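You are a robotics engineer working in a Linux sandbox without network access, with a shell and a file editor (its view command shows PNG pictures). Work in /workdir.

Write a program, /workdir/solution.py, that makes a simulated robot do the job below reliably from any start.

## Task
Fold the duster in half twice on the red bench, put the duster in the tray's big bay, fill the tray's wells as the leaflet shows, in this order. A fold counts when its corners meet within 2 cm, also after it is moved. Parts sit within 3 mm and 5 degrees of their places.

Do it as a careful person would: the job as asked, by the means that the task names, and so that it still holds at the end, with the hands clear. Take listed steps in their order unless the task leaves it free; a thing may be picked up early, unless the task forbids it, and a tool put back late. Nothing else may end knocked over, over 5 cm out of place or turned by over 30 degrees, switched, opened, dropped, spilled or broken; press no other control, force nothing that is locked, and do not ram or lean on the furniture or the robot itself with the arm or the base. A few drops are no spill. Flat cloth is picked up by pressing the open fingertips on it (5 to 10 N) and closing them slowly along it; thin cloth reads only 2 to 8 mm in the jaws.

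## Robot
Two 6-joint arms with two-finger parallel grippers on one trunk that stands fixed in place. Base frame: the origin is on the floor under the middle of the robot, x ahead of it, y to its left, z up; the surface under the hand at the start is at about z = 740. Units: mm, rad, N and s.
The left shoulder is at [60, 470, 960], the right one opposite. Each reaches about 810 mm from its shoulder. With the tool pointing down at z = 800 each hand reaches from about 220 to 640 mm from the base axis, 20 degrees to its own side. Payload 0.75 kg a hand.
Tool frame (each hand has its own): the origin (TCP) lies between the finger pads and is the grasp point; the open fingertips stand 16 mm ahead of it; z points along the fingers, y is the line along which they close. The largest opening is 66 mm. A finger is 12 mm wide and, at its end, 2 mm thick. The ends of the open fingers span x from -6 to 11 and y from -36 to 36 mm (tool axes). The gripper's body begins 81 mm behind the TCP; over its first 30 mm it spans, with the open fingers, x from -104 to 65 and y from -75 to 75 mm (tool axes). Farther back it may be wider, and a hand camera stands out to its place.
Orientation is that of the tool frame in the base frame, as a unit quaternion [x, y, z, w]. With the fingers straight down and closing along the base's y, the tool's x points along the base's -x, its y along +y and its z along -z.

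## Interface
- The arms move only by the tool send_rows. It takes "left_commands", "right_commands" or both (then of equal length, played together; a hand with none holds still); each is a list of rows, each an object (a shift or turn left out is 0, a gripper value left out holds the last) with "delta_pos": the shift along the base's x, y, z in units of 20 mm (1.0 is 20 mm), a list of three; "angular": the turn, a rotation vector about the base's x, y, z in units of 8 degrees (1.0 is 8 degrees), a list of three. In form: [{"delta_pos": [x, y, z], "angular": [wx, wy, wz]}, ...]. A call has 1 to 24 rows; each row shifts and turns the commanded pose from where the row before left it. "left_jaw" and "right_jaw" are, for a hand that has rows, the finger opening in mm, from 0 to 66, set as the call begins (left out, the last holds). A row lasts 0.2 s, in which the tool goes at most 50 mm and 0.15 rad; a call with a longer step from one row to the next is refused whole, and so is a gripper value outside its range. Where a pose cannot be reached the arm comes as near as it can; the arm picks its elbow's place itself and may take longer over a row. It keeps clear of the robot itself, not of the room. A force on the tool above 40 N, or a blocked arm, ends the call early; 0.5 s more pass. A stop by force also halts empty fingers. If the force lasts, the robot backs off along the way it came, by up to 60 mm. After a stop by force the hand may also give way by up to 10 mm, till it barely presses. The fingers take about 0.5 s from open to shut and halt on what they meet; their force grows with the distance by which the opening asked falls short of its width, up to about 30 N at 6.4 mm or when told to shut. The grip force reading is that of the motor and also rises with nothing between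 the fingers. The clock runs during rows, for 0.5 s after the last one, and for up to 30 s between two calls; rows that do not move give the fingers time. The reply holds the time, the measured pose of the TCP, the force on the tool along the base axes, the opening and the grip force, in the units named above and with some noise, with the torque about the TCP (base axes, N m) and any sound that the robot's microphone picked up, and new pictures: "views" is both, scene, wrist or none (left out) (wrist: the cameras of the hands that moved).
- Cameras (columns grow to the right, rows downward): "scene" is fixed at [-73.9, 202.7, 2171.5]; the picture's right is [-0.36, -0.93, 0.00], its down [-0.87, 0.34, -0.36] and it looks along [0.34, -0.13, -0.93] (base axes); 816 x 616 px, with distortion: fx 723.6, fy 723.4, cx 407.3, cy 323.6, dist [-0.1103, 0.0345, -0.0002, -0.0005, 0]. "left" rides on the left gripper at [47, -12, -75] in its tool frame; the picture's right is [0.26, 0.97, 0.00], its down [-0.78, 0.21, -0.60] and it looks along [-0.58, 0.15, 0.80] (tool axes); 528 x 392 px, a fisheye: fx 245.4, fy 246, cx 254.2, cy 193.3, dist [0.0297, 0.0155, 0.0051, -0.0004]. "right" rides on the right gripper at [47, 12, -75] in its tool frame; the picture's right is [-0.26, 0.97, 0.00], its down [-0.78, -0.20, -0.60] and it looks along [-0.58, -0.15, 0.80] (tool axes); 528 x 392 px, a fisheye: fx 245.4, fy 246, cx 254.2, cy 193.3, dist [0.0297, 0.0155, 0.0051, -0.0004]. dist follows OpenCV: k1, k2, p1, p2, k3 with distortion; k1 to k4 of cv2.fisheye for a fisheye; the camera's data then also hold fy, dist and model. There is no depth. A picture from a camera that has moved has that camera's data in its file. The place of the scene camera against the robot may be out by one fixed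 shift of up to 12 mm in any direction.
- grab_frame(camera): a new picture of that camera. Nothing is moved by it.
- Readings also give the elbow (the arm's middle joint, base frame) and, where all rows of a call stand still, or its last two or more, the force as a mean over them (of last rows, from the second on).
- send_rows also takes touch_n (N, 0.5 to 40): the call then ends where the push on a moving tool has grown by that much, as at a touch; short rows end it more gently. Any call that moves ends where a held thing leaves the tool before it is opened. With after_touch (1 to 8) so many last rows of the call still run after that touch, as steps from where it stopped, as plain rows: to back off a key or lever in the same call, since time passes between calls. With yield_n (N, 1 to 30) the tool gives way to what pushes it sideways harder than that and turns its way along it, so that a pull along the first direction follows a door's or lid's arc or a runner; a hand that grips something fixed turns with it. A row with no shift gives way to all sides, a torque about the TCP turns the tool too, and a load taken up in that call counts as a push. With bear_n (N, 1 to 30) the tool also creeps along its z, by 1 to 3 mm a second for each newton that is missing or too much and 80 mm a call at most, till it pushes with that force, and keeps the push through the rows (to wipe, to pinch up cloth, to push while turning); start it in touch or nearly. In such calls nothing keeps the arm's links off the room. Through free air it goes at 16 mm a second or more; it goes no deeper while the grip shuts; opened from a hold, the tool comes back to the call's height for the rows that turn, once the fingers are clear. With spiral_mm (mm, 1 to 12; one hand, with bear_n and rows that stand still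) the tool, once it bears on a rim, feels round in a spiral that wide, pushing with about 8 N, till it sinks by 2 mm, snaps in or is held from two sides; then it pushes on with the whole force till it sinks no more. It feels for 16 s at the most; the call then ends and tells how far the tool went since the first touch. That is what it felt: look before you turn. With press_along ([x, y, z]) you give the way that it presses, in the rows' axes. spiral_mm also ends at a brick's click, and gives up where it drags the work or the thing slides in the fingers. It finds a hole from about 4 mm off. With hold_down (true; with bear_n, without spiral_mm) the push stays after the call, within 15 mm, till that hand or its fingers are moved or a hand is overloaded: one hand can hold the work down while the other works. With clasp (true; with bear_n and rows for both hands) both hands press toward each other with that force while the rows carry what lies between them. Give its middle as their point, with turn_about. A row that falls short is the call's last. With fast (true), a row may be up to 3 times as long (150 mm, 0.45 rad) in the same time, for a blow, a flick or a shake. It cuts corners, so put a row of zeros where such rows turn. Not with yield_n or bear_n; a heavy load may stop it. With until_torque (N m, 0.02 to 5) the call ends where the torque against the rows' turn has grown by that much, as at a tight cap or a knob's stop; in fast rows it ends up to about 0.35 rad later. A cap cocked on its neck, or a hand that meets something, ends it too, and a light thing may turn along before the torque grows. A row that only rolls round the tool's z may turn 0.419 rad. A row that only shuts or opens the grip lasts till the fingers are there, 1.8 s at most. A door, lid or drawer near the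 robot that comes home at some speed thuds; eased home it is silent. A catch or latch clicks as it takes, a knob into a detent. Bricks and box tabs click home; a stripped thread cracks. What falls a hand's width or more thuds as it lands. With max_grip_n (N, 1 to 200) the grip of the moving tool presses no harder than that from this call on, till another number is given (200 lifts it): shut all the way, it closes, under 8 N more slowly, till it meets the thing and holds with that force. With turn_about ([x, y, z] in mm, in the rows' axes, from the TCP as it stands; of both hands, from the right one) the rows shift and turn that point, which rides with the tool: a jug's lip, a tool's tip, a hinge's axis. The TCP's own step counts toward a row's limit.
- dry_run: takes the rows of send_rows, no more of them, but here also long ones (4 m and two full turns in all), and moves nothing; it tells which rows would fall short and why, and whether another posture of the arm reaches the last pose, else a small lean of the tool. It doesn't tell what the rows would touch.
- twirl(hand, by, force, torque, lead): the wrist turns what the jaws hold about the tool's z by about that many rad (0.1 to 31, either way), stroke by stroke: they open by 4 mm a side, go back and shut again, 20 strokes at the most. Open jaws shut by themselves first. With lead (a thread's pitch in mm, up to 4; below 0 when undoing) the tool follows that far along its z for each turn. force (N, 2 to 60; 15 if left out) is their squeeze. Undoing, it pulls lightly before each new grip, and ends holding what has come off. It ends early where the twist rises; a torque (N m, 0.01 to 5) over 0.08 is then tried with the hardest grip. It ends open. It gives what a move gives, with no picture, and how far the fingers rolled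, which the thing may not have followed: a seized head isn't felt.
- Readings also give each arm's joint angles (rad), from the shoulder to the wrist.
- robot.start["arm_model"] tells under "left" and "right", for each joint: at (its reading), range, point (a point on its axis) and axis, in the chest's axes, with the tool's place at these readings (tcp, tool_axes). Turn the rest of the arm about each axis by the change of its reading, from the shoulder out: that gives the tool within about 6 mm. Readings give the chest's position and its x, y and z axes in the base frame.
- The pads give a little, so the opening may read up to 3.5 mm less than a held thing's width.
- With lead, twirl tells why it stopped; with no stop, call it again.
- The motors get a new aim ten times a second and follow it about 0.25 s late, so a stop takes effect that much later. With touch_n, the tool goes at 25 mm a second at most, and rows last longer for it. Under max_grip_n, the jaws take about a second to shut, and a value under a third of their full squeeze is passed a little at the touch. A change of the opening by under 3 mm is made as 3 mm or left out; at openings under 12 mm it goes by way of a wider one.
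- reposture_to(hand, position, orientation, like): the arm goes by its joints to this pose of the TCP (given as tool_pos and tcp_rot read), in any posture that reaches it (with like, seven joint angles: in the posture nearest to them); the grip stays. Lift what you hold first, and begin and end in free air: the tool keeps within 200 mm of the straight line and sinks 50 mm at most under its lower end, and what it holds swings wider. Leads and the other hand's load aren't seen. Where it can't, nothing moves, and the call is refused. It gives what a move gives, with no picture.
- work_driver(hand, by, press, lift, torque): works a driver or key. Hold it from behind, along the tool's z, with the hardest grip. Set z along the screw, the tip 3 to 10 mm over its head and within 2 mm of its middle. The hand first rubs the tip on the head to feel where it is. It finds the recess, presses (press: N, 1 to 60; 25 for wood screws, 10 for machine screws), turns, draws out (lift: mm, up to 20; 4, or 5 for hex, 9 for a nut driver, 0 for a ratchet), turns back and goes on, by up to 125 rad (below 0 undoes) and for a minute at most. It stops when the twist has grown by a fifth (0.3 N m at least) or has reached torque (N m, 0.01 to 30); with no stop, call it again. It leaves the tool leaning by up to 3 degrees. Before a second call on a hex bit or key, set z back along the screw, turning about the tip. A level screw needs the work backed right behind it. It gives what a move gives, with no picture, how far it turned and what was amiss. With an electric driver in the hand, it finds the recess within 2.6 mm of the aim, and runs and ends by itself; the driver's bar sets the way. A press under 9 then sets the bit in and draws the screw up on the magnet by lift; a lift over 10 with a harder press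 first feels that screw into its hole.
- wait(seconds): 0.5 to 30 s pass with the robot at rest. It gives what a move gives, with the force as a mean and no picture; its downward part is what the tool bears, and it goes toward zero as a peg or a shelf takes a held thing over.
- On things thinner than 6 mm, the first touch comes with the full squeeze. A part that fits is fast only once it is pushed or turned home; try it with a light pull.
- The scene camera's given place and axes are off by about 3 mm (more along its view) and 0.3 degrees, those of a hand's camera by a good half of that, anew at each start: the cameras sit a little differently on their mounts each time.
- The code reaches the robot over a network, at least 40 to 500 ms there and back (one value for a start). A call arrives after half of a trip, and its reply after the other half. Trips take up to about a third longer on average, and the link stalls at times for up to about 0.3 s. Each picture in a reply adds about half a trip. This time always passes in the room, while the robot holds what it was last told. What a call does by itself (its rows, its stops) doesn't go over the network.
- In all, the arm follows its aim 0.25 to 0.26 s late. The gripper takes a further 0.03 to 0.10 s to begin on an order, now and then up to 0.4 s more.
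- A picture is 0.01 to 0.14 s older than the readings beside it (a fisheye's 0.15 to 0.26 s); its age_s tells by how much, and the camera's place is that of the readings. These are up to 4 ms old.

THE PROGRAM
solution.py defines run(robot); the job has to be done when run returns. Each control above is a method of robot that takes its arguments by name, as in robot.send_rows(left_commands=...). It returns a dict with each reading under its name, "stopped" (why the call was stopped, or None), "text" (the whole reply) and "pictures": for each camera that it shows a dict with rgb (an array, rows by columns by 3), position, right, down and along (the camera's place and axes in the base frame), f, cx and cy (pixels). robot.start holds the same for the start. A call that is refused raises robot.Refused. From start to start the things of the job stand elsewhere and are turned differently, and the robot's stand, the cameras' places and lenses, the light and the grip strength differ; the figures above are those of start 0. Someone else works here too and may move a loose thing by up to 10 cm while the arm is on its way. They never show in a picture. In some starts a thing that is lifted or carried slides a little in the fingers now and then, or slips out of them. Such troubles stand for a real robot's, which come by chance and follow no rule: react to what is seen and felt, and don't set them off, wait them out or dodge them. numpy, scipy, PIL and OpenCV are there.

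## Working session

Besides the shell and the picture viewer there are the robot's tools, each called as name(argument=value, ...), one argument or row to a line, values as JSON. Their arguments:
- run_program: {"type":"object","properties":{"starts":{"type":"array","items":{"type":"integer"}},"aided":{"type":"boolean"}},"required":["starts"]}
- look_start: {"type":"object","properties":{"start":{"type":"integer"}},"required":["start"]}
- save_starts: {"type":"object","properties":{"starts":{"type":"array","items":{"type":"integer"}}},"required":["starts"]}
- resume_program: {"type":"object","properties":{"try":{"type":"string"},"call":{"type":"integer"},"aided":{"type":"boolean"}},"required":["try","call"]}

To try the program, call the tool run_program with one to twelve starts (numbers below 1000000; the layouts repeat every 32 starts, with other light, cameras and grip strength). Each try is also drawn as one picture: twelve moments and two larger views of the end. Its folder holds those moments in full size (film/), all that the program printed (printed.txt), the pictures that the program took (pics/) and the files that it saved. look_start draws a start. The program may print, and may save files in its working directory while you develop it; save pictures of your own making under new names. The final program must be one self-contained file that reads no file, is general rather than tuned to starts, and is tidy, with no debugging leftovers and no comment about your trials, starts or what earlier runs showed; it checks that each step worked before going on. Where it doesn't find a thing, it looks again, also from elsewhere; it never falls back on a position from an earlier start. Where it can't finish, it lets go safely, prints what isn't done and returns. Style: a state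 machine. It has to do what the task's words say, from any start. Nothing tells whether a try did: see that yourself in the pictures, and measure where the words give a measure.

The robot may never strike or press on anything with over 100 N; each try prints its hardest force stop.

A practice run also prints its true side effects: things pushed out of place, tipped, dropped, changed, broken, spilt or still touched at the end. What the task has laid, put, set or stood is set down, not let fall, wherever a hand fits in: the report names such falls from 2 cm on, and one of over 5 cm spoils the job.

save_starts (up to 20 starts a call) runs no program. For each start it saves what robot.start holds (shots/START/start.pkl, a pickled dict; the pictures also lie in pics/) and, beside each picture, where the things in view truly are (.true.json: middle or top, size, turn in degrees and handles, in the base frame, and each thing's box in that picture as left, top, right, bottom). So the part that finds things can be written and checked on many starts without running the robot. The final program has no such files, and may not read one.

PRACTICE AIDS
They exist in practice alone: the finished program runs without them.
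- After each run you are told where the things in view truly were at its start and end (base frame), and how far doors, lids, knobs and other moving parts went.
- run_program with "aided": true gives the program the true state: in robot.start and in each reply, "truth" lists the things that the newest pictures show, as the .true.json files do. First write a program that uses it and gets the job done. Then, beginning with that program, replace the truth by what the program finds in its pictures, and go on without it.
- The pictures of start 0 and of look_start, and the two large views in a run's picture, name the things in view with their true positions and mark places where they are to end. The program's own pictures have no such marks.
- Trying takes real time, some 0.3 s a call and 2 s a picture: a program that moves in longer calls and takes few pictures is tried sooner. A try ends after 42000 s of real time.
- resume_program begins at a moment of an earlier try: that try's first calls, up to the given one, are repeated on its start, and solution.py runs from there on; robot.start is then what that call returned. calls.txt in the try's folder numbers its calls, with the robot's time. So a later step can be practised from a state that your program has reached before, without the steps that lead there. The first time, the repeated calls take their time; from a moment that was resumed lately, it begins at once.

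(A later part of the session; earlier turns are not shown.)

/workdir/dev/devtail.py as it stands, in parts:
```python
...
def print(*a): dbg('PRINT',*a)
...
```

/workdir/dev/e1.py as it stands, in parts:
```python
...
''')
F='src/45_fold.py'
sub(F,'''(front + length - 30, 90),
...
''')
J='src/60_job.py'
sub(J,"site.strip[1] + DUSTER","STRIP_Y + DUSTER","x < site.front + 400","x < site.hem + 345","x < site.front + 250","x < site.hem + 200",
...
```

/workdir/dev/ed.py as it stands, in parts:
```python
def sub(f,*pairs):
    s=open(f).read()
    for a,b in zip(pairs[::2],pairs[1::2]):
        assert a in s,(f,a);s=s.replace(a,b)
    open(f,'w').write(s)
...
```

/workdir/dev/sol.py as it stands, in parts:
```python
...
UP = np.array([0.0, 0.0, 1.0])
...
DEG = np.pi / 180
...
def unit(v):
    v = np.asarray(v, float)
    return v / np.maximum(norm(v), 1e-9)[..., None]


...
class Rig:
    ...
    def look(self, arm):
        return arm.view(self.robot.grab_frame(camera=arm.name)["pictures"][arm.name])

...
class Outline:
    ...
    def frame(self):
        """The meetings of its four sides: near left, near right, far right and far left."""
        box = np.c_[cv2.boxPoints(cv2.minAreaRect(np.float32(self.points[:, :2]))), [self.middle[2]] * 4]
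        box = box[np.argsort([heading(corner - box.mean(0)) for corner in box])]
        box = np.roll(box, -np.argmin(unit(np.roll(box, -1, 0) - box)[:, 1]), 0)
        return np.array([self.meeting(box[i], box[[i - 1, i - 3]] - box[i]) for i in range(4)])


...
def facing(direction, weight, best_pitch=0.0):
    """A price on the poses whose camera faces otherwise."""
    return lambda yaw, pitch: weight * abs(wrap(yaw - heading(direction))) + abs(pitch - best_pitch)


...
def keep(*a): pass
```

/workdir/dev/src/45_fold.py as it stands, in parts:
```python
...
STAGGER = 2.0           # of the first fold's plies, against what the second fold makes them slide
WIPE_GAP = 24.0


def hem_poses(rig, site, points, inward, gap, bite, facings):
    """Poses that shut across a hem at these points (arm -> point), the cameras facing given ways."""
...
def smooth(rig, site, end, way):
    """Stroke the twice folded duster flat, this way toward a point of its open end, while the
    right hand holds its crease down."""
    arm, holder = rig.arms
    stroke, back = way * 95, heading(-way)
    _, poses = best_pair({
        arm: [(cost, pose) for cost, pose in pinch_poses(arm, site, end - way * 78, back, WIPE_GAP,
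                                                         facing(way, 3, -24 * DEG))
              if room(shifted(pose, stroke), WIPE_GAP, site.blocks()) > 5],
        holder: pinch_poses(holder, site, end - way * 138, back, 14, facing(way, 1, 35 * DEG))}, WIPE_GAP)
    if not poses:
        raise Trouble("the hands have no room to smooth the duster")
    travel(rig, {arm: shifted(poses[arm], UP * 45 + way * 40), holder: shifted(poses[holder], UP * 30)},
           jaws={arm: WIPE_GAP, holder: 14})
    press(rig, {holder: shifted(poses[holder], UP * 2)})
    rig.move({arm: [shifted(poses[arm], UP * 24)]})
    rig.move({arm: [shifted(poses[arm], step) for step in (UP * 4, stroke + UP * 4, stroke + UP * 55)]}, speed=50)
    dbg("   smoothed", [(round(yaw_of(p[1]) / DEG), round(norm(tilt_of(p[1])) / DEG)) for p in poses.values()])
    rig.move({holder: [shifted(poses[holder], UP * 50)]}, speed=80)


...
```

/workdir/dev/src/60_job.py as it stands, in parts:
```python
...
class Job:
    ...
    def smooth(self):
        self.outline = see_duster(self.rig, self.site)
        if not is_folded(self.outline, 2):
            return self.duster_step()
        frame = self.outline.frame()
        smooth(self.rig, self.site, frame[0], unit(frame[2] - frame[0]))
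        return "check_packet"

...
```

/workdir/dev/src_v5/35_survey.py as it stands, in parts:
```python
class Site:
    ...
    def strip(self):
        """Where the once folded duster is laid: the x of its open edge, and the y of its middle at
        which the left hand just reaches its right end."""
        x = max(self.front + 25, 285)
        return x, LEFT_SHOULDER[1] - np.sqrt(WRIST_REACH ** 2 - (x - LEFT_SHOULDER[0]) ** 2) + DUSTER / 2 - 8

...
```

```bash
cd /workdir/dev && cat > e2.py <<'E'
from ed import *
sub('src/45_fold.py','WIPE_GAP = 24.0\n','WIPE_GAP = 24.0\nLET_GO_HEIGHT = 11.0\nWIPE_HEIGHT = 4.0\n',
 'stroke, back = way * 95','stroke, back = way * 88','end - way * 78','end - way * 68','facing(way, 3, -24 * DEG)','facing(way, 3, -28 * DEG)',
 'end - way * 138, back, 14, facing(way, 1, 35 * DEG)','end - way * 139, back, 14, facing(-way, 3, -21 * DEG)',
 '(UP * 4, stroke + UP * 4, stroke + UP * 55)','(UP * WIPE_HEIGHT, stroke + UP * WIPE_HEIGHT, stroke + UP * 55)')
sub('src/60_job.py','''        smooth(self.rig, self.site, frame[0], unit(frame[2] - frame[0]))
''','''        way = unit(frame[0] - frame[1] + frame[3] - frame[2])
        for ahead in (115, 27):
            smooth(self.rig, self.site, frame[0] + np.cross(way, UP) * ahead, way)
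            keep("rec", "W%d" % (ahead < 50), dict(x=self.rig.look(self.rig.left) and 0))
''')
E
python3 e2.py; cat src/55_parts.py src/50_shapes.py
```

```text
# ---------------------------------------------------------------- handling the parts

GRIP_HEIGHTS = {"soap bottle": 55, "oil bottle": 55, "beeswax tin": 35, "cork rubber": 43}
STICK_GRIP_HEIGHT = 48
PART_GRIP_N = 40
WELL_DEPTH = TRAY_PLATE_Z - TRAY_FLOOR_Z


def grip_point(part):
    if part.lean > 45 * DEG:
        return at_height(part.middle + part.axes[:, 2] * 6,
                         max(part.middle[2] + 4, part.skin()[:, 2].min() + 18))
    return part.foot + part.axes[:, 2] * GRIP_HEIGHTS.get(part.name, STICK_GRIP_HEIGHT)


def width_along(part, direction):
    return np.ptp(np.concatenate(part.shape.pieces) @ (direction @ part.axes))


def hand_for(held, part):
    """The pose of a hand that gives a part, held so in it, this pose."""
    axes = part.axes @ held.axes.T
    return part.foot - axes @ held.foot, axes


def plan_grasp(arm, site, part, to_seat):
    """A pose to take the part in, with the jaws' opening; to_seat asks for the upright grasp
    that the wells leave room for."""
    shape, point = part.shape, grip_point(part)
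    bearing, lying = arm.bearing(point), abs(part.lean - np.pi / 2) < 45 * DEG
    facing = heading(-part.axes[:, 2] if lying else part.axes[:, 0])
    if lying:
        yaws = facing + np.array([0, np.pi])
    elif shape.round:
        yaws = np.arange(-180, 180, 10) * DEG
    elif to_seat:
        yaws = facing + np.arange(0, 2 * np.pi - 0.1, shape.period)
    else:
        slant = np.arctan2(*shape.size)
        yaws = facing + np.add.outer((0, np.pi), (0, np.pi / 2, slant, -slant)).ravel()

    def cost(yaw, pitch):
        if lying:
            return abs(pitch * np.cos(yaw - facing) - 45 * DEG)
        if to_seat:
            return abs(pitch) * 9 + abs(wrap(yaw)) if 0 <= pitch < 11 * DEG else np.inf
        by_edges = not shape.round and abs(wrap(yaw - facing, np.pi / 2)) > 0.1
        return abs(pitch - 10 * DEG) + 0.2 * abs(wrap(yaw - bearing)) + by_edges if pitch > -0.3 else np.inf

    for play, margin in ((26, 9), (16, 6), (12, 2)):
        gap = min(OPEN, max(shape.size) + play)
        pose = best_pose(arm, point, cost, gap, site.blocks(but=part.name), margin=margin, yaws=yaws,
                         also=lambda pose: arm.slack(*shifted(pose, UP * 25)) > -0.02)
        if pose:
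            return pose, gap
    return None


def backed(pose, part, extra):
    """The pose from which the fingers slide over the part to grasp it."""
    depth = part.skin()[:, 2].max() - pose[0][2] + TIP
    way = unit(UP - pose[1][:, 2])
    return shifted(pose, way * (depth + extra) / way[2])


def sight_part(rig, site, name, views):
    part = find_part(name, views, site, near=site.parts[name].middle)
    if part is None:
        raise Trouble(f"the {name} is not where it was")
    site.parts[name] = part
    return part


def feel_held(rig, arm, held, spread=(2, 1.5, 1.5, 1.5, 4, 3)):
    """Look how a part sits in the jaws."""
    view = rig.look(arm)
    if arm.gap < min(held.shape.size) - 7:
        raise Trouble(f"the {held.name} is not in the {arm.name} hand")
    return trace(held.carried(view.tool), [view], spread, view.tool[1], (9, 6, 4, 2)).within(view.tool), view


def approach(rig, arm, pose):
    if norm((pose[0] - arm.p)[:2]) > 30 or norm(turn_of(pose[1] @ arm.axes.T)) > 20 * DEG:
        travel(rig, {arm: pose}, jaws={arm: OPEN})
    rig.settle({arm: pose}, within=2.5, tries=2)


def take_part(rig, site, arm, name, to_seat):
    """Close in on a part, looking anew after each move, and grasp it. Gives its pose in the hand."""
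    part = site.parts[name]
    for extra, askew in ((60, 0), (14, 20), (14, 20), (14, 360)):
        plan = plan_grasp(arm, site, part, to_seat)
        if plan is None:
            raise Trouble(f"the {arm.name} hand has no way to grasp the {name}")
        approach(rig, arm, backed(plan[0], part, extra))
        before, part = part, sight_part(rig, site, name, [rig.look(arm)])
        plan = plan_grasp(arm, site, part, to_seat)
        if plan and norm(part.middle - before.middle) < 8 and norm(turn_of(plan[0][1] @ arm.axes.T)) < askew * DEG:
            break
    else:
        raise Trouble(f"the {name} does not keep still")
    pose, gap = plan
    if askew > 20:
        approach(rig, arm, backed(pose, part, 14))
    rig.move({arm: [backed(pose, part, 6)]}, jaws={arm: gap})
    rig.move({arm: [pose]}, speed=70)
    rig.settle({arm: pose}, within=1.5, tries=2)
    rig.grip({arm: 0}, rows=5, max_grip_n=PART_GRIP_N)
    dbg("grasp", name, arm.name, arm.gap, width_along(part, pose[1][:, 1]), arm.p - pose[0], yaw_of(pose[1]) / DEG, norm(tilt_of(pose[1])) / DEG)
    if not -6 < arm.gap - width_along(part, pose[1][:, 1]) < 3:
        raise Trouble(f"the jaws did not shut squarely on the {name}")
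    held = arm.held = part.within((arm.p, arm.axes))
    return feel_held(rig, arm, held.nudged(np.r_[0, -held.middle[1], 0, 0, 0, 0]), (2, 1, 0.5, 1, 2, 3))[0]


def low_route(arm, site, held, start, end, via):
    """Poses from start to end by way of a point, each as low as what stands there allows,
    and a cost that grows with their height; None if there is no such way."""
    blocks = site.blocks(but=held.name)
    yaws = [arm.spell(*pose)[3] for pose in (start, end)]
    tilts = [tilt_of(pose[1]) @ rot_z(yaw) for pose, yaw in zip((start, end), yaws)]
    corners = np.array([start[0], via, end[0]])
    run = np.r_[0, np.cumsum(norm(np.diff(corners, axis=0)) + 1e-3)]
    count = 2 + int(max(run[-1] / 22, abs(yaws[1] - yaws[0]) / 0.12, norm(tilts[1] - tilts[0]) / 0.12))
    poses, lifts = [], []
    for share in np.linspace(0, 1, count):
        axes = (rot_z(np.interp(share, (0, 1), yaws))
                @ turn(tilts[0] + (tilts[1] - tilts[0]) * share) @ DOWN)
        p = np.array([np.interp(share * run[-1], run, values) for values in corners.T])
        skin = held.carried((p, axes)).skin()
        drop = UP * (BENCH_Z - skin[:, 2].min())
        lift = next((lift for lift in (14, 28, 42, 56, 76, 110)
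                     if min(block.distance(skin + drop + UP * lift).min() for block in blocks) > 9
                     and room((p + drop + UP * lift, axes), arm.gap, blocks) > 7), None)
        if (lift is None or arm.slack(p + drop + UP * lift, axes) < -0.04
                or 0 < share < 1 and outside_by(to_local(site.bench, p), 0, 0, *BENCH_SIZE) > -30):
            return None
        poses.append((p + drop, axes))
        lifts.append(lift)
    lifts = ndimage.maximum_filter1d(lifts, 3)
    return ((lifts + 20.0) ** 2).sum(), [shifted(pose, UP * lift) for pose, lift in zip(poses, lifts)]


def carry(rig, site, arm, held, goal):
    """Carry a part to just over the hand's goal, round other things rather than high over them."""
    start = arm.aim
    aside = np.cross(UP, unit(goal[0] - start[0]))
    vias = [start[0] + (goal[0] - start[0]) * share + aside * by for share, by
            in [(0.5, 0)] + list(itertools.product((0.1, 0.5, 0.95), (-140, -70, 70, 140)))]
    routes = list(filter(None, (low_route(arm, site, held, start, goal, via) for via in vias)))
    route = (min(routes, key=lambda route: route[0])[1] if routes else
             [shifted(start, UP * 25), aloft(arm, start, TRAVEL_Z + 10), aloft(arm, goal, TRAVEL_Z + 10)])
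    dbg("carry", len(routes), [int(held.carried(pose).foot[2] - BENCH_Z) for pose in route])
    if not rig.move({arm: route}, speed=130) and arm.gap < min(held.shape.size) - 7:
        raise Trouble(f"the {held.name} slipped out of the {arm.name} hand")
    if rig.halt:
        raise Trouble(f"the {held.name} could not be carried: {rig.halt}")


def let_go(rig, arm, part, play):
    rig.grip({arm: min(OPEN, arm.gap + play)}, rows=3)
    arm.held = None
    arm.resync()
    rig.move({arm: [backed(arm.aim, part, 20)]}, speed=70)


def plan_stand(arm, site, held, grasp, spots):
    """The held part stood upright on the first of the spots that has room for it, or None."""
    blocks = site.blocks(but=held.name)
    now = held.carried(grasp)
    righting = turn(unit(np.cross(now.axes[:, 2], UP)) * now.lean) @ now.axes
    own_yaw = yaw_of(righting @ held.axes.T)
    for clearance, spot in itertools.product((62, 46), spots):
        if site.floor(spot) > BENCH_Z or min(block.distance(spot) for block in blocks) < clearance:
            continue
        for swing in sorted(np.arange(-160, 161, 20) * DEG, key=abs):
            part = Part(held.name, spot, rot_z(arm.bearing(spot) + swing - own_yaw) @ righting)
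            pose = hand_for(held, part)
            if room(pose, arm.gap + 20, blocks) > 10 and arm.slack(*pose) > 0.05:
                return part
    return None


def stand_part(rig, site, arm, held, spots):
    part = plan_stand(arm, site, held, arm.aim, spots)
    if part is None:
        raise Trouble(f"there is no room to stand the {held.name}")
    carry(rig, site, arm, held, hand_for(held, part))
    held, _ = feel_held(rig, arm, held)
    pose = hand_for(held, part)
    dbg("set down", held.foot, turn_of(held.axes) / DEG, part.foot)
    rig.settle({arm: shifted(pose, UP * 9)}, within=2, tries=2)
    for depth in (2, 5, 8, 11):
        rig.move({arm: [shifted(pose, -UP * depth)]}, speed=30, free=False, rest=2)
        dbg("   down", arm.p - pose[0], arm.force)
        if arm.p[2] < pose[0][2] + 0.5 or arm.force[2] > 7:
            break
    site.parts[part.name] = part
    let_go(rig, arm, part, 20)
    sight_part(rig, site, part.name, [rig.look(arm)])


def seated(site, name, like=None):
    """The part in its well, turned the one of the fitting ways that is nearest to like."""
    shape, yaw = SHAPES[name], site.tray[2]
    if like is not None:
        now = heading(like.axes[:, 0])
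        yaw = now if shape.round else now + wrap(yaw - now, shape.period)
    return Part(name, site.on_tray(*WELLS[name][:2], TRAY_FLOOR_Z), rot_z(yaw))


def tray_in_view(site, view, hidden=(), reaches=(10, 6, 4, 2)):
    """The tray's place as a close view shows it, and how much higher it seems there."""
    view = copy.copy(view)
    view.clear = view.clear.copy()
    for part in hidden:
        if view.sees(part.skin()).any():
            outline = view.project(part.outline(view)[:, 0]).astype(np.int32)
            cv2.fillConvexPoly(view.clear, cv2.convexHull(outline), 0)
    view.clear = cv2.erode(view.clear, disc(3))
    model = np.r_[TRAY_INNER_EDGES, rectangle_edges(0, 0, *TRAY_SIZE, TRAY_RIM_Z, 40, 5, outward=-1)]
    light = np.sqrt(edge_images(view)[2]) * 12
    mean = np.r_[site.tray, 0]
    place, misses = mean, None
    for reach in reaches:
        edges = model @ rot_z(place[2]).T
        edges[:, 0] += place[[0, 1, 3]]
        found, pixels, normals = snap(view, light, edges, reach, 6)

        def misses(values, own=model[found, 0], pixels=pixels, normals=normals):
            return ((view.project(to_world(values, own) + UP * values[3]) - pixels) * normals).sum(1)
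        place = improve([(np.r_[:4], misses)], place, mean, np.array([4, 4, 0.03, 2]),
                        max(0.6, reach / 4), steps=3)
    dbg("   tray", place * [1, 1, 57.3, 1], len(misses(place)), (abs(misses(place)) < 1).sum())
    if (abs(misses(place)) < 1).sum() < 20:
        raise Trouble("the tray is not where it was")
    return place[:3], place[3]


def line_up(rig, site, arm, held):
    """Bring the part down to just over its well, comparing the two in the hand's pictures.

    Each step goes on downward from the last aim, since the joints' friction spoils a step that
    turns back. Gives the part's pose in the hand, and how far it is from the well's mouth.
    """
    others = [part for name, part in site.parts.items() if name != held.name]
    for height in (11, 8, 5.5, 3.5, 2, None):
        held, view = feel_held(rig, arm, held)
        part = held.carried(view.tool)
        site.tray, rise = tray_in_view(site, view, others + [part])
        goal = seated(site, held.name, like=part)
        off, askew = part.foot - at_height(goal.foot, TRAY_PLATE_Z + rise), norm(turn_of(part.axes @ goal.axes.T))
        dbg("   off", off, turn_of(part.axes @ goal.axes.T) / DEG, "held", held.foot, held.axes[:, 2] / DEG, rise)
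        keep("off", held.name, off)
        if height is None or norm(off[:2]) < 0.7 and off[2] < 6 and askew < 2.5 * DEG:
            return held, off
        if askew > (1.2 if height > 10 else 2.5) * DEG:
            pose = shifted(hand_for(held, goal), UP * (rise + WELL_DEPTH + height))
        else:
            pose = shifted(arm.aim, UP * min(height, off[2] - 0.5) - off)
        rig.move({arm: [pose]}, speed=50, rest=2, free=False)


def seat_part(rig, site, arm, held):
    """Carry a held part to its well, lower it in and let it go."""
    def lower(shift):
        rig.move({arm: [shifted(arm.aim, shift)]}, speed=25, free=False)
        dbg("   in", arm.p - mouth, arm.force)
        return mouth[2] - arm.p[2]

    name = held.name
    goal = seated(site, name, like=held.carried((arm.p, attitude(site.tray[2]))))
    carry(rig, site, arm, held, hand_for(held, goal))
    for attempt in range(12):
        held, off = line_up(rig, site, arm, held)
        mouth = arm.p - off
        if lower(-off * [0.5, 0.5, 1] - UP * 6) < 3 and attempt % 3 == 2:
            rig.send({arm: np.zeros((3, 6))}, bear_n=3, spiral_mm=3)
            arm.resync()
            dbg("   felt", arm.p - mouth, arm.force)
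        if mouth[2] - arm.p[2] > 3 and lower(UP * (mouth[2] - arm.p[2] - WELL_DEPTH - 1)) > WELL_DEPTH - 6:
            site.parts[name] = seated(site, name)
            return let_go(rig, arm, site.parts[name], 11)
        dbg("   blocked", rig.look(arm) and "")
        keep("off", name, np.zeros(3))
        rig.move({arm: [(at_height(arm.p, mouth[2] + 18), arm.aim[1])]}, speed=50, rest=2)
    raise Trouble(f"the {name} does not go into its well")


def sits_in_well(site, name, views):
    """Whether the views show the part upright and home in its well."""
    home = seated(site, name)
    score = likeness(home.shape, home.middle[None], home.axes[None], views)[0]
    part = trace(home, views, (3, 3, 4, 3, 3, 3))
    dbg("sits", name, score, part.middle - home.middle, part.lean / DEG, support(home, views), support(part, views))
    keep("part", name)
    return score > 0.3 and norm(part.middle - home.middle) < 7 and part.lean < 8 * DEG
# ---------------------------------------------------------------- the parts' looks

class Shape:
    """A part as it stands on the origin: round (one size) or square (two sizes), made of
    bands (top, share of the full size at the top, colour)."""

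    def __init__(self, size, *bands):
        self.size, self.height, self.colour = size, bands[-1][0], bands[0][2]
        self.round = len(size) == 1
        self.period = 0 if self.round else np.pi / 2 if size[0] == size[1] else np.pi
        if self.round:
            rim = circle_edges(0, 0, *size, 0, 16)
            ring = circle_edges(0, 0, *size, 0, 48)[:, 0]
        else:
            rim = rectangle_edges(0, 0, *size, 0, 4, 2)
            ring = rectangle_edges(0, 0, *size, 0, 1, 0)[:, 0]
        self.radius = norm(ring).max()
        skin, self.pieces, bottom, below = [], [[ring]], 0, 1
        for top, share, colour in bands:
            count = max(1, round((top - bottom) / 8))
            for part in (np.arange(count) + 0.5) / count:
                skin += [(p * (below + (share - below) * part) + UP * (bottom + (top - bottom) * part),
                          unit(normal + UP * (below - share) * 1.5), colour) for p, _, normal in rim]
            if below < 1:
                self.pieces.append([ring * below + UP * bottom])
            self.pieces[-1].append(ring * share + UP * top)
            bottom, below = top, share
        for p in np.r_[rim[::2, 0] * 0.85, rim[1::4, 0] * 0.45]:
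            skin += [(p, -UP, self.colour), (p * below + UP * bottom, UP, bands[-1][2])]
        self.points, self.normals, self.colours = (np.array(column) for column in zip(*skin))
        self.pieces = [np.concatenate(piece) for piece in self.pieces]


def bottle(colour):
    return Shape((36,), (19, 1, colour), (45, 1, "label"), (62, 1, colour), (75, 0.58, colour),
                 (90, 0.58, "black"))


def stick(colour):
    return Shape((18, 18), (23, 1, colour), (33, 1, "band"), (56, 1, colour))


SHAPES = {
    "soap bottle": bottle("blue"),
    "oil bottle": bottle("orange"),
    "beeswax tin": Shape((48,), (36, 1, "green")),
    "cork rubber": Shape((30, 46), (50, 1, "cork")),
    "cream filler stick": stick("cream"),
    "red filler stick": stick("red"),
    "black filler stick": stick("black"),
}

# Ranges of the log red-to-green ratio, the log green-to-blue ratio and the log brightness.
COLOURS = {
    "blue": ((-2, -0.12), (-2, -0.18), (3.4, 9)),
    "orange": ((0.26, 0.7), (0.5, 3), (3.4, 9)),
    "green": ((-2, -0.09), (0.01, 0.6), (2.6, 9)),
    "cork": ((0.195, 0.33), (0.19, 0.44), (3.7, 9)),
    "cream": ((0.0, 0.09), (0.1, 0.28), (4.2, 9)),
    "red": ((0.55, 2), (0.0, 0.3), (3.6, 9)),
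    "black": ((-0.08, 0.15), (-0.16, 0.07), (0, 4.4)),
    "label": ((-0.04, 0.1), (-0.04, 0.14), (4.2, 9)),
    "band": ((-0.1, 0.12), (-0.08, 0.09), (3.9, 5.1)),
}


def colour_map(view, colour):
    """How well each pixel fits a colour, from 0 to 1."""
    if "tones" not in view.maps:
        level = np.log(cv2.GaussianBlur(balanced(view), (0, 0), 0.7) + 6)
        view.maps["tones"] = level[..., 0] - level[..., 1], level[..., 1] - level[..., 2], level.max(2)
    if colour not in view.maps:
        beyond = [np.maximum(low - tone, tone - high) / soft for tone, (low, high), soft
                  in zip(view.maps["tones"], COLOURS[colour], (0.035, 0.04, 0.2))]
        view.maps[colour] = cv2.GaussianBlur(np.clip(1 - np.max(beyond, 0), 0, 1), (0, 0), 0.8)
    return view.maps[colour]


class Part:
    """A part in a pose: the middle of its foot, and its axes."""

    def __init__(self, name, foot, axes):
        self.name, self.shape, self.foot, self.axes = name, SHAPES[name], np.array(foot, float), axes
        self.middle = self.foot + axes[:, 2] * self.shape.height / 2
        self.lean = np.arccos(np.clip(axes[2, 2], -1, 1))

    def within(self, pose):
        return Part(self.name, (self.foot - pose[0]) @ pose[1], pose[1].T @ self.axes)

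    def carried(self, pose):
        return Part(self.name, pose[0] + pose[1] @ self.foot, pose[1] @ self.axes)

    def nudged(self, change, frame=np.eye(3)):
        """Shifted and turned about its middle, along and about the frame's axes."""
        spin = turn(frame @ change[3:] * DEG)
        return Part(self.name, self.middle + frame @ change[:3] + spin @ (self.foot - self.middle),
                    spin @ self.axes)

    def skin(self):
        return self.foot + self.shape.points @ self.axes.T

    def block(self):
        top = self.skin()[:, 2].max()
        if self.lean < 10 * DEG:
            return Block((*self.middle[:2], heading(self.axes[:, 0])), self.shape.size, top)
        place = (*self.middle[:2], heading(self.axes[:, 2]))
        return Block(place, tuple(np.ptp(to_local(place, self.skin()), axis=0)[:2]), top)

    def outline(self, view):
        """Samples of its outline as the view would show it: point, direction, outward normal."""
        sight = unit(self.middle - view.position)
        across = np.linalg.svd(sight[None])[2][1:]
        edges, hulls = [], []
        for piece in self.shape.pieces[::-1]:
            points = self.foot + piece @ self.axes.T

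            def flat(p):
                return np.float32((p - view.position) @ across.T * 1e3
                                  / ((p - view.position) @ sight)[:, None])

            hull = points[cv2.convexHull(flat(points), returnPoints=False)[:, 0]]
            sides = np.roll(hull, -1, 0) - hull
            run = np.r_[0, np.cumsum(norm(sides))]
            marks = np.arange(1, run[-1], 2.0)
            side = np.searchsorted(run, marks) - 1
            ways = unit(sides[side])
            spots = hull[side] + ways * (marks - run[side])[:, None]
            normals = unit(np.cross(ways, spots - view.position))
            normals *= np.sign((normals * (spots - points.mean(0))).sum(1))[:, None]
            shown = [all(cv2.pointPolygonTest(front, tuple(map(float, spot)), False) < 0
                         for front in hulls) for spot in flat(spots)]
            edges.append(np.stack([spots, ways, normals], 1)[shown])
            hulls.append(flat(hull))
        return np.concatenate(edges)


def likeness(shape, middles, axes, views):
    """For each pose, how much of the part's skin the views show in its own colours, less how
    much of its main colour they show just outside its outline."""
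    turned = np.swapaxes(axes, 1, 2)
    points = middles[:, None] + (shape.points - UP * shape.height / 2) @ turned
    normals = shape.normals @ turned
    sums = np.zeros((4, len(middles)))
    for view in views:
        sight = view.position - points
        facing = (unit(sight) * normals).sum(-1)
        pixels = view.project(points)
        weight = sample(view.clear, pixels, cv2.INTER_NEAREST) * view.focal[0] / norm(sight)
        fit = np.zeros(facing.shape)
        for colour in set(shape.colours):
            fit[:, shape.colours == colour] = sample(colour_map(view, colour),
                                                     pixels[:, shape.colours == colour])
        spill = view.sample(colour_map(view, shape.colour),
                            points + unit(normals - unit(sight) * facing[..., None])
                            * (shape.radius + 6))
        inner, outer = weight * np.maximum(facing - 0.1, 0), weight * (abs(facing) < 0.6)
        sums += [(inner * fit).sum(1), inner.sum(1), (outer * spill).sum(1), outer.sum(1)]
    return sums[0] / (sums[1] + 3) - sums[2] / (sums[3] + 3)


def colour_spots(shape, views, z):
    """Places at height z where patches of the part's colour and about its size show."""
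    spots = []
    for view in views:
        mask = cv2.morphologyEx(((colour_map(view, shape.colour) > 0.5) * view.clear).astype(np.uint8),
                                cv2.MORPH_OPEN, disc(1))
        _, _, stats, centres = cv2.connectedComponentsWithStats(mask)
        places = view.hit(centres, z)
        share = (stats[:, cv2.CC_STAT_AREA] * (norm(places - view.position) / view.focal[0]) ** 2
                 / (2 * shape.radius * shape.height))
        spots += list(places[1:][(share[1:] > 0.07) & (share[1:] < 2)])
    return np.reshape(spots, (-1, 3))


def stances(shape, toppled):
    """The ways it can rest: its axes before any turn, and the height of its middle."""
    if not toppled:
        return [(np.eye(3), shape.height / 2)]
    sides = dict(zip(shape.size, (0, np.pi / 2)))
    return [(rot_y(np.pi / 2) @ rot_z(roll), side / 2) for side, roll in sides.items()]


def search(name, views, spot, floor, toppled):
    """The likeliest pose near a spot, and its likeness."""
    shape, best = SHAPES[name], (-1, None)
    views = sorted((view for view in views if view.sees(spot + BALL * 15).mean() > 0.3),
                   key=lambda view: norm(view.position - spot) / view.focal[0])[:6]
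    period = 2 * np.pi if toppled else shape.period
    for lying, height in stances(shape, toppled):
        place, yaws = at_height(spot, 0), np.arange(0, period + 1e-3, 0.4)
        for step in (12, 8, 4, 2, 1):
            tries = place + box_corners(*[np.linspace(-1, 1, 5 if step > 8 else 3) * step
                                          * (2 if step > 8 else 1)] * 2, yaws)
            axes = np.array([rot_z(yaw) @ lying for yaw in tries[:, 2]])
            middles = tries * [1, 1, 0] + UP * (floor + height)
            scores = likeness(shape, middles, axes, views)
            i = np.argmax(scores)
            place, yaws = tries[i], np.unique(np.array([-1, 0, 1]) * step / 32 * (period > 0))
        if scores[i] > best[0]:
            best = scores[i], Part(name, middles[i] - axes[i][:, 2] * shape.height / 2, axes[i])
    return best


def edge_colours(view):
    if "edges" not in view.maps:
        view.maps["edges"] = np.sqrt(cv2.GaussianBlur(balanced(view), (0, 0), 0.7) + 20) * 20
    return view.maps["edges"]


def trace(part, views, spread, frame=np.eye(3), reaches=(5, 3, 2)):
    """Fit the part's outline to the edges in the views, moving it by about spread at most."""
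    change, spread = np.zeros(6), np.maximum(spread, 0.01)

    def residuals(view, reach):
        now = part.nudged(change, frame)
        edges = now.outline(view)
        found, pixels, normals = snap(view, edge_colours(view), edges, reach, 8)
        own = (edges[found, 0] - now.foot) @ now.axes

        def misses(values):
            moved = part.nudged(values, frame)
            return ((view.project(moved.foot + own @ moved.axes.T) - pixels) * normals).sum(1)
        return np.r_[:6], misses

    for reach in reaches:
        change = improve([residuals(view, reach) for view in views], change, np.zeros(6), spread,
                         max(0.6, reach / 4), steps=3)
    return part.nudged(change, frame)


def support(part, views):
    """The share of the part's outline that lies on edges in the views."""
    on, seen = 0, 1
    for view in views:
        edges = part.outline(view)
        found, pixels, _ = snap(view, edge_colours(view), edges, 3, 8)
        on += np.exp(-0.5 * (norm(view.project(edges[found, 0]) - pixels) / 0.8) ** 2).sum()
        seen += view.sees(edges[:, 0]).sum()
    return on / seen


def find_part(name, views, site, near=None):
    """The part as the views show it, upright or fallen over, or None."""
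    shape = SHAPES[name]
    spots = colour_spots(shape, views, BENCH_Z + shape.height * 0.5)
    spots = spots[outside_by(to_local(site.bench, spots), 0, 0, *BENCH_SIZE) < 0]
    starts = [] if near is None else [near]
    if len(spots):
        spots = spots[np.argsort(-likeness(shape, spots, np.tile(np.eye(3), (len(spots), 1, 1)), views))]
    while len(spots) and len(starts) < 6:
        starts.append(spots[0])
        spots = spots[norm(spots - spots[0]) > 25]
    score, part = 0.4, None
    for toppled, spot in itertools.product((False, True), starts):
        if score < 0.68:
            other = search(name, views, spot, site.floor(spot), toppled)
            if other[0] - 0.06 * toppled > score:
                score, part = other[0] - 0.06 * toppled, other[1]
    if part is None:
        dbg("find", name, 0.0, "nothing")
        return None
    views = sorted((view for view in views if view.sees(part.skin()).mean() > 0.5),
                   key=lambda view: norm(view.position - part.middle) / view.focal[0])[:3]
    swings = (0,) if shape.round or part.lean > 0.1 else (-30, -15, 0, 15, 30, 45)
    part = max((trace(part.nudged(np.r_[0, 0, 0, 0, 0, swing]), views, (4, 4, 0, 0, 0, 12),
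                      reaches=(9, 5, 3, 2)) for swing in swings), key=lambda fit: support(fit, views))
    dbg("find", name, score, support(part, views), part.foot, round(part.lean / DEG), round(heading(part.axes[:, 1]) / DEG))
    return part
```

```bash
cd /workdir && for r in $(ls runs | cut -d_ -f1 | sort -u | tail -22); do echo -n "$r:$(cat runs/${r}_*/log.txt 2>/dev/null | grep -c TOFF) "; done; echo; ls -la runs/047_start* 2>/dev/null | head -20; cat dev/lib.py
```

```text
032:0 033:0 034:0 035:0 036:0 037:0 038:0 039:0 040:0 041:0 042:0 043:0 044:0 045:0 046:0 047:0 048:0 049:0 050:730 051:0 052:0 053:0 
total 10112
drwxr-xr-x   2 agent agent    4096 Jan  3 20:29 .
drwxr-xr-x 131 agent agent    4096 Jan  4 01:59 ..
-rw-r--r--   1 agent agent    9080 Jan  1  1970 calls.txt
-rw-r--r--   1 agent agent  974465 Jan  1  1970 film.png
-rw-r--r--   1 agent agent 9228741 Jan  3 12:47 log.pkl
-rw-r--r--   1 agent agent    2392 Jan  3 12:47 log.txt
-rw-r--r--   1 agent agent       0 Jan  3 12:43 printed.txt
-rw-r--r--   1 agent agent  118952 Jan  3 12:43 solution.py
import pickle,json,numpy as np,cv2
def load(s):
    d=pickle.load(open(f'/workdir/shots/{s}/start.pkl','rb'))
    T={}
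    for c in ['left','right','scene']:
        for t in json.load(open(f'/workdir/shots/{s}/pics/000_{c}.true.json'))['things']: T[t['name']]=t
    return d,T
def loadpic(path):
    p=json.load(open(path[:-4]+'.json')); p['rgb']=cv2.imread(path)[:,:,::-1].copy(); return p
class Cam:
    def __init__(s,p):
        s.p=np.array(p['position'],float); R=np.array([p['right'],p['down'],p['along']],float).T
        u,_,v=np.linalg.svd(R); s.R=u@v
        s.f=np.array([p['f'],p.get('fy',p['f'])]); s.c=np.array([p['cx'],p['cy']]); s.d=np.array(p['dist'],float); s.fish=p['model']=='fisheye'; s.rgb=p['rgb']
        s.K=np.array([[s.f[0],0,s.c[0]],[0,s.f[1],s.c[1]],[0,0,1]])
    def proj(s,P):
        P=np.asarray(P,float); q=(P-s.p)@s.R
        if s.fish:
            r=np.hypot(q[...,0],q[...,1])+1e-9; t=np.arctan2(r,q[...,2]); t2=t*t
            td=t*(1+t2*(s.d[0]+t2*(s.d[1]+t2*(s.d[2]+t2*s.d[3]))))
            return q[...,:2]*(td/r)[...,None]*s.f+s.c
        x=q[...,0]/q[...,2]; y=q[...,1]/q[...,2]; r2=x*x+y*y; k1,k2,p1,p2,k3=s.d
        g=1+r2*(k1+r2*(k2+r2*k3))
        return np.stack([x*g+2*p1*x*y+p2*(r2+2*x*x),y*g+p1*(r2+2*y*y)+2*p2*x*y],-1)*s.f+s.c
    def rays(s,uv):
        uv=np.asarray(uv,float); sh=uv.shape[:-1]; a=uv.reshape(-1,1,2)
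        n=(cv2.fisheye.undistortPoints(a,s.K,s.d) if s.fish else cv2.undistortPoints(a,s.K,s.d)).reshape(-1,2)
        r=np.c_[n,np.ones(len(n))]; r/=np.linalg.norm(r,axis=1)[:,None]
        return (r@s.R.T).reshape(sh+(3,))
    def hit(s,uv,z):
        r=s.rays(uv); return s.p+r*((z-s.p[2])/r[...,2])[...,None]
    def plane(s,o,u,v,w,h,interp=cv2.INTER_CUBIC):
        P=np.asarray(o,float)+np.arange(w)[None,:,None]*np.asarray(u,float)+np.arange(h)[:,None,None]*np.asarray(v,float)
        m=s.proj(P).astype(np.float32)
        return cv2.remap(s.rgb,m[...,0],m[...,1],interp)
    def top(s,x0,x1,y0,y1,z,res=1.):
        return s.plane([x1,y1,z],[0,-res,0],[-res,0,0],int((y1-y0)/res),int((x1-x0)/res))
def save(n,rgb): cv2.imwrite('/workdir/tmp/'+n,np.ascontiguousarray(rgb[:,:,::-1]) if rgb.ndim==3 else rgb)
def grid(ims,n):
    ims=list(ims)
    while len(ims)%n: ims.append(np.zeros_like(ims[0]))
    return np.vstack([np.hstack(ims[i:i+n]) for i in range(0,len(ims),n)])
def label(im,t):
    im=np.ascontiguousarray(im); cv2.putText(im,str(t),(3,14),0,.5,(0,255,255),1); return im
import glob
np.set_printoptions(suppress=True,linewidth=180,precision=2)
def rundir(n,s=None):
    return sorted(glob.glob(f'/workdir/runs/{int(n):03d}_start{s if s is not None else "*"}')+glob.glob(f'/workdir/runs/{int(n):03d}_start{s}_*'))[0]
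class Log:
    def __init__(s,n,st=None):
        s.dir=rundir(n,st);s.ch={};s.L,s.S=pickle.load(open(s.dir+'/log.pkl','rb'))
    def reply(s,i):
        r=dict(s.L[i][2]);r['pictures']={k:{**p,'rgb':cv2.imdecode(s.raw(p['rgb']),1)} for k,p in r['pictures'].items()};return r
    def raw(s,k):
        if not isinstance(k,int): return k
        if k//40 not in s.ch: s.ch[k//40]=pickle.load(open(s.dir+'/pics%d.pkl'%(k//40),'rb'))
        return s.ch[k//40][k%40]
    def pic(s,i,cam=None):
        P=s.reply(i)['pictures'];return P[cam] if cam else next(iter(P.values()))
    def idx(s,cam,a=0,b=10**9): return [i for i,l in enumerate(s.L) if cam in l[2]['pictures'] and a<=i<=b]
def fitto(im,w,h): return cv2.resize(im,(w,h),interpolation=cv2.INTER_AREA if w<im.shape[1] else cv2.INTER_CUBIC)
class Off:
    "offline rig with the calibration of a run"
    def __init__(s,n,st,cal=None):
        import sol,types
        s.l=l=Log(n,st);c=[x for x in (Log(cal,st) if cal else l).S if x[2]=='calib'][-1][3:]
        s.rig=g=sol.Rig(types.SimpleNamespace(start=l.reply(0)))
        g.scene_error=np.array(c[2])
        for a,e in zip(g.arms,c[3:]): a.error=np.array(e)
        s.site=sol.Site(np.array(c[0]),np.array(c[1]))
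    def at(s,i):
        while 'left_tool_pos' not in s.l.L[i][2]: i-=1
        for a in s.rig.arms: a.read(s.l.L[i][2]);a.resync()
    def view(s,i):
        s.at(i);c,p=next(iter(s.l.reply(i)['pictures'].items()))
        return s.rig.scene_view(p) if c=='scene' else getattr(s.rig,c).view(p)
```

```bash
cd /workdir && cat > dev/r8.py <<'E'
# seating summary: per part, attempts: measured off | true off -> outcome
import sys,glob,re,numpy as np
def vec(s): return np.array([float(x) for x in re.findall(r'-?\d+\.?\d*(?:e-?\d+)?',s)])
for d in sorted(glob.glob(f'/workdir/runs/{sys.argv[1]}_start*')):
    if len(sys.argv)>2 and d.split('start')[1] not in sys.argv[2:]: continue
    line=d.split('/')[-1];new=False
    for l in open(d+'/log.txt'):
        i,l=l.split(' ',1) if l.startswith('[') and ' ' in l else ('',l);l=l.strip()
        if l.startswith('STATE seat'): line+='\n  '+l.split()[2]+i;n=0
        if l.startswith('off'): B=re.findall(r'\[(.*?)\]',l);m=vec(B[0]);a=vec(B[1]);new=True
        if l.startswith('TOFF') and new: t=vec(l)
        if l.startswith('in [') and new:
            new=False;v=vec(l);n+=1
            if n<5: line+=' (%.1f,%.1f,%.0f)'%tuple(m-t[:3]+[0,0,16])+('ok' if v[2]<-3 else 'X')
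            else: line+='o' if v[2]<-3 else 'x'
        if l.startswith('sits') and 'sits' not in line.split('\n')[-1]: line+=' sits%.1f'%vec(l)[0]
        if l.startswith('PRINT seat'): line+=' !'+l[12:50]
    if '\n' in line: print(line)
E
python3 dev/r8.py 050
```

```text
050_start36
  beeswax[328] (-0.3,0.0,16)X (0.7,0.2,17)ok sits0.7
  soap[391] (1.1,-0.5,15)ok sits0.9
  oil[444] (4.2,-0.4,16)X (4.1,-2.6,15)X (5.2,-1.1,15)X (4.8,-1.6,16)Xxx sits0.8
  cork[549] (0.4,1.7,13)ok sits0.8
  cream[596] (1.3,2.7,15)X (1.3,1.2,14)X (1.1,1.2,14)ok sits0.8
  red[667] (5.0,1.8,14)X (6.6,2.5,13)ok (12.8,-3.8,13)X (14.1,1.7,12)Xxxxxxxxo sits0.1 !the red filler stick does not sit in i
  soap[856] (-4.7,3.8,15)ok sits0.8
050_start37
  beeswax[342] (-0.2,0.2,17)ok sits0.7
  soap[385] (0.6,-0.1,16)ok sits0.8
  oil[428] (0.1,-0.9,15)ok sits0.8
  cork[474] (1.8,-0.3,13)ok sits0.8
  cream[520] (2.4,-0.3,14)X (2.6,0.2,12)ok (2.3,-0.6,12)ok (3.8,-0.3,12)okxx sits0.7
  red[624] (2.6,0.8,15)ok sits0.6
  black[666] (3.0,1.3,17)X (4.5,1.0,18)X (9.2,0.0,14)X (3.9,0.8,18)Xxxxxxxxx !the black filler stick does not go int sits0.4
050_start39
  beeswax[304] (-1.3,0.2,17)ok sits0.8
  soap[347] (0.1,-0.3,15)ok sits0.9
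  oil[398] (0.4,0.0,16)ok sits0.8
  cork[443] (0.4,0.6,13)X (0.7,-0.2,14)ok sits0.7
  cream[504] (1.2,0.1,15)X (2.3,0.4,13)X (5.2,0.1,12)ok (7.4,-2.7,17)Xxxxxx sits0.1 !the cream filler stick does not sit in
  cork[651] !the right hand has no way to grasp the sits0.4
  cork[684] !the jaws did not shut squarely on the  sits0.4
  beeswax[722] !the beeswax tin does not keep still sits0.4
050_start40
  beeswax[351] (0.1,0.0,17)ok sits0.8
  soap[396] (0.7,0.4,16)ok sits0.8
  oil[444] (0.3,0.0,15)ok sits0.8
  cork[489] (0.8,0.4,13)ok sits0.7
  cream[533] (1.2,0.1,13)X (1.2,0.1,13)ok sits0.3 !the cream filler stick does not sit in
  beeswax[596] !the right hand has no way to grasp the sits0.4
  beeswax[631] !the beeswax tin does not keep still sits0.4
  beeswax[673] !the beeswax tin does not keep still sits0.4
  beeswax[715] !the beeswax tin does not keep still sits0.5
050_start42
  beeswax[289] (-1.4,-0.4,18)ok sits0.7
  soap[337] (0.7,-0.3,16)ok sits0.8
  oil[386] (-0.3,-0.7,15)ok sits0.8
  cork[430] (4.0,-0.8,21)ok sits0.5 !the cork rubber does not sit in its we
  cream[506] (1.9,-4.1,14)X (1.5,-5.0,12)ok sits0.3 !the cream filler stick does not sit in
  cream[575] !the cream filler stick slipped out of  sits0.4
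  red[639] (2.1,-6.0,15)X (-2.3,-2.3,20)X (-1.6,1.0,22)X (-6.9,1.0,23)Xxxxox !the tray is not where it was sits0.4
  cream[823] !the jaws did not shut squarely on the  sits0.4
050_start50
  beeswax[324] (0.0,0.0,17)ok sits0.8
  soap[376] (0.6,-0.3,15)ok sits0.8
  oil[429] (0.6,-0.7,16)ok sits0.8
  cork[477] (-1.7,33.6,13)X (-0.7,35.7,11)X (0.8,36.1,12)X (0.8,36.0,12)X !the tray is not where it was sits0.5
  cork[585] (0.6,35.4,10)X (2.2,36.3,11)X (1.4,36.2,11)X !the tray is not where it was sits0.2
  beeswax[688] !the beeswax tin does not keep still sits0.1
  beeswax[731] !the beeswax tin does not keep still sits0.1
050_start53
  beeswax[448] (-0.3,-0.2,17)ok sits0.8
  soap[498] (1.1,-0.4,16)ok sits0.8
  oil[545] (0.9,0.0,16)ok sits0.8
  cork[595] (1.9,-0.5,13)ok sits0.8
  cream[639] (2.1,-0.1,14)X (2.5,-0.1,12)ok sits0.8
050_start54
  beeswax[279] (-0.8,-0.4,17)ok sits0.7
  soap[326] (0.3,-0.6,15)ok sits0.8
  oil[377] (0.1,-1.1,15)ok sits0.8
  cork[428] (0.7,-0.2,13)ok sits0.8
  cream[480] (2.4,-0.2,15)X (3.5,-0.1,14)X (1.7,-0.1,13)ok sits0.6
  red[558] (4.9,0.2,13)X (5.8,-0.4,13)ok (7.5,-2.0,10)ok (7.5,-0.7,10)okox sits0.8
  black[672] (4.4,1.4,18)X (1.2,3.1,20)X (-3.3,6.6,22)X (2.0,9.9,16)Xxxxxxxxx !the black filler stick does not go int sits0.4
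```

```bash
cd /workdir && grep -n "" runs/050_start54/log.txt | sed -n '/STATE seat cream/,/STATE seat black/p' | cut -d: -f2- | cut -c1-150 | grep -v "tray \[" | head -70; cat dev/v5.py; cat dev/src/10_geom.py | sed -n '/^def snap/,$p'; grep -n "TRAY_INNER_EDGES" -A8 dev/src/30_world.py | head -30
```

```text
[480] STATE seat cream filler stick call 480 t 806
[482] tray score 0.45
[482] tray check [  9.1 -18.1   0.1]
[490] find cream filler stick 0.83 0.93 [375.8 -18.1 740. ] 0 123
[493] find cream filler stick 0.82 0.89 [375.5 -17.6 740. ] 0 122
[496] grasp cream filler stick right 17.00 18.00 [-2.1 -0.2 -0.9] 31.55 0.00
[497] carry 9 [14, 14, 14, 14, 14, 14, 42, 42, 42, 42, 42, 42, 42, 42]
[499]    off [-1.3 -0.4  9.5] [-0.7  1.2  0.6] held [-2.6  0.2 47.5] [  0.8   0.3 -57.3] 0.21
[499]    TOFF [-2. -1. 10.] -90.00
[501]    off [-0.9 -0.5 12.8] [0.6 0.7 0.6] held [-2.3  0.5 47.5] [  0.4  -0.3 -57.3] 0.17
[501]    TOFF [-2. -1. 14.] -90.00
[503]    off [ 1.  -0.2  8.9] [0.8 0.6 0.6] held [-2.3  0.4 47.8] [  0.1  -0.4 -57.3] 0.27
[503]    TOFF [ 0.  0. 10.] -90.00
[505]    off [ 0.6 -0.6  5.8] [0.7 0.6 0.6] held [-2.4  0.4 47.9] [  0.1  -0.2 -57.3] 0.47
[505]    TOFF [-1. -1.  7.] -90.00
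[507]    off [ 0.7 -0.5  3.5] [0.7 0.3 0.6] held [-2.6  0.3 47.9] [  0.3  -0.2 -57.3] 0.52
[507]    TOFF [-1. -1.  5.] -90.00
[509]    off [ 0.4 -0.2  1.9] [0.6 0.1 0.3] held [-2.9  0.2 47.9] [  0.6  -0.1 -57.3] 0.49
[509]    TOFF [-2.  0.  3.] -90.00
[510]    in [ 1.5  0.4 -1.8] [-1.4 -3.2 13.6]
[511]    blocked 
[511]    TOFF [-1.  0.  0.] -90.00
[513]    off [-1.6 -1.3 19.3] [0.4 2.  0.5] held [-1.7  0.2 47.9] [ -1.1  -0.2 -57.3] 0.29
[513]    TOFF [-2. -2. 21.] -90.00
[515]    off [ 2.   0.1 14. ] [ 0.1  0.4 -0.1] held [-1.8 -0.1 48.4] [ -1.5   0.3 -57.3] 0.28
[515]    TOFF [ 0.  0. 16.] -90.00
[517]    off [ 0.2 -0.1  7.7] [0.3 0.5 0.1] held [-1.8 -0.1 48.5] [ -1.6   0.1 -57.3] 0.22
[517]    TOFF [-2.  0. 10.] -90.00
[519]    off [0.9 0.2 5.7] [0.3 0.5 0.2] held [-2.  -0.2 48.7] [ -1.6   0.1 -57.3] 0.43
[519]    TOFF [-2.  0.  8.] -90.00
[521]    off [0.4 0.9 3.2] [0.5 0.  0.1] held [-2.4 -0.3 48.7] [ -1.2  -0.1 -57.3] 0.42
[521]    TOFF [-3.  1.  5.] -90.00
[523]    off [ 0.5 -0.1  2.6] [ 0.5 -0.  -0.2] held [-2.4 -0.3 48.6] [ -1.1  -0.2 -57.3] 0.37
[523]    TOFF [-3.  0.  5.] -90.00
[524]    in [ 1.4  0.1 -2.6] [-1.2 -2.2 14.4]
[525]    blocked 
[525]    TOFF [-2.  0.  0.] -90.00
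[527]    off [-0.3  0.1 18.3] [0.3 2.1 0.5] held [-1.  -0.  48.8] [ -3.2  -0.2 -57.2] 0.42
[527]    TOFF [-2.  0. 21.] -90.00
[529]    off [ 0.6  0.  13. ] [ 0.1  0.1 -0.1] held [-1.1 -0.  49. ] [ -3.3  -0.3 -57.2] 0.10
[529]    TOFF [-2.  0. 16.] -90.00
[531]    off [-0.4  0.2  7.4] [ 0.1  0.4 -0.9] held [-1.1 -0.1 49.3] [ -3.6  -0.3 -57.2] 0.42
[531]    TOFF [-2.  0. 10.] -90.00
[533]    off [-0.3 -0.1  5.4] [ 0.3  0.4 -1. ] held [-1.2 -0.1 49.4] [ -3.7  -0.5 -57.2] 0.25
[533]    TOFF [-2.  0.  8.] -90.00
[534]    in [ 0.4 -0.9 -5.6] [1.3 1.2 2.7]
[535]    in [  0.6  -0.6 -16.7] [2.5 0.9 1.6]
[538] sits cream filler stick 0.63 [ 2.4 -1.2 -1.8] 4.56 0.35 0.81
[538]    TRUTH [323.0, -262.0, 776.0] 89.00 0
[538] STATE next_part cream filler stick call 538 t 866
[538] STATE hand_over red filler stick call 538 t 866
[543] find red filler stick 0.78 0.85 [481.5 412.3 740. ] 0 171
[546] find red filler stick 0.83 0.61 [480.9 412.8 740. ] 0 175
[550] grasp red filler stick left 17.30 18.00 [ 1.9 -0.1  0.1] -5.01 10.00
[551] carry 11 [14, 14, 14, 14, 14, 14, 14, 14, 14, 14, 14, 14, 14, 14, 14, 14, 14, 14, 14, 14, 14, 14]
[553] set down [ 9.   0.2 47.3] [-126.6 -117.9    9.6] [376.1 -20.  740. ]
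[555]    down [ 0.   0.4 -1.6] [ 1.3 -2.1  1.9]
[558] find red filler stick 0.83 0.65 [375.  -19.1 740. ] 0 126
[558] STATE next_part red filler stick call 558 t 893
[558] STATE seat red filler stick call 558 t 893
[560] tray score 0.45
[560] tray check [  5.4 -13.7  -1.8]
[567] find red filler stick 0.78 0.74 [374.3 -18.5 740. ] 0 123
[570] find red filler stick 0.81 0.61 [374.4 -18.9 740. ] 0 118
[574] grasp red filler stick right 17.30 18.00 [-0.1  0.1 -0.9] 28.29 0.00
[575] carry 9 [14, 14, 14, 14, 42, 42, 42, 42, 42, 42, 42]
[577]    off [ 0.7 -2.3  9.4] [-0.7  1.6 -0.4] held [-0.3  0.4 47.9] [  0.3   0.4 -57.3] 1.00
[577]    TOFF [ 0. -3. 11.] -90.00
[579]    off [ 0.2 -0.5 12.4] [-0.3  0.8 -0.5] held [-0.5  0.  48.6] [ -0.    0.7 -57.3] 0.13
[579]    TOFF [-3. -1. 14.] -90.00
# v5.py run cols start:idx,idx ... : sheet
import sys
from lib import *
ims=[];cols=int(sys.argv[2]);w=1560//cols;h=w*392//528
for a in sys.argv[3:]:
    st,ii=a.split(':');l=Log(sys.argv[1],st)
    for r in ii.split(','):
        lo,hi=(map(int,r.split('-')) if '-' in r else (int(r),)*2)
        for i in range(lo,min(hi+1,len(l.L))):
            for c in l.L[i][2]['pictures']:
                p=l.pic(i,c)
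                ims.append(label(fitto(Cam(p).top(220,720,-400,273,742,1.2) if c=='scene' else p['rgb'][::-1,::-1][50:,34:-34],w,h),f'{st}:{i}{c[0]}'))
save('a.png',grid(ims,cols))
53:TRAY_INNER_EDGES = np.concatenate(
54-    [circle_edges(*well, TRAY_PLATE_Z, 24) if len(well) == 3
55-     else rectangle_edges(*well, TRAY_PLATE_Z, 5, 3) for well in WELLS.values()]
56-    + [rectangle_edges(*bay, TRAY_RIM_Z, 14, 8) for bay in (BIG_BAY, WELL_BAY)])
57-
58-
59-def snap(view, image, edges, reach, least):
60-    """Find, within reach pixels of each edge sample, where the image rises along its normal
61-    (or, in a colour image, changes).
--
198:        groups.append(match(TRAY_INNER_EDGES, tray, images[2], 6))
199-    on_bench, on_tray = groups[0][0], np.concatenate([g[0] for g in groups[1:]])
200-    pixels, normals = (np.concatenate([g[k] for g in groups]) for k in (1, 2))
201-
202-    def residuals(view, bench, tray):
203-        points = np.r_[to_world(bench, on_bench), to_world(tray, on_tray)]
204-        return ((view.project(points) - pixels) * normals).sum(1)
205-    return residuals
206-
```

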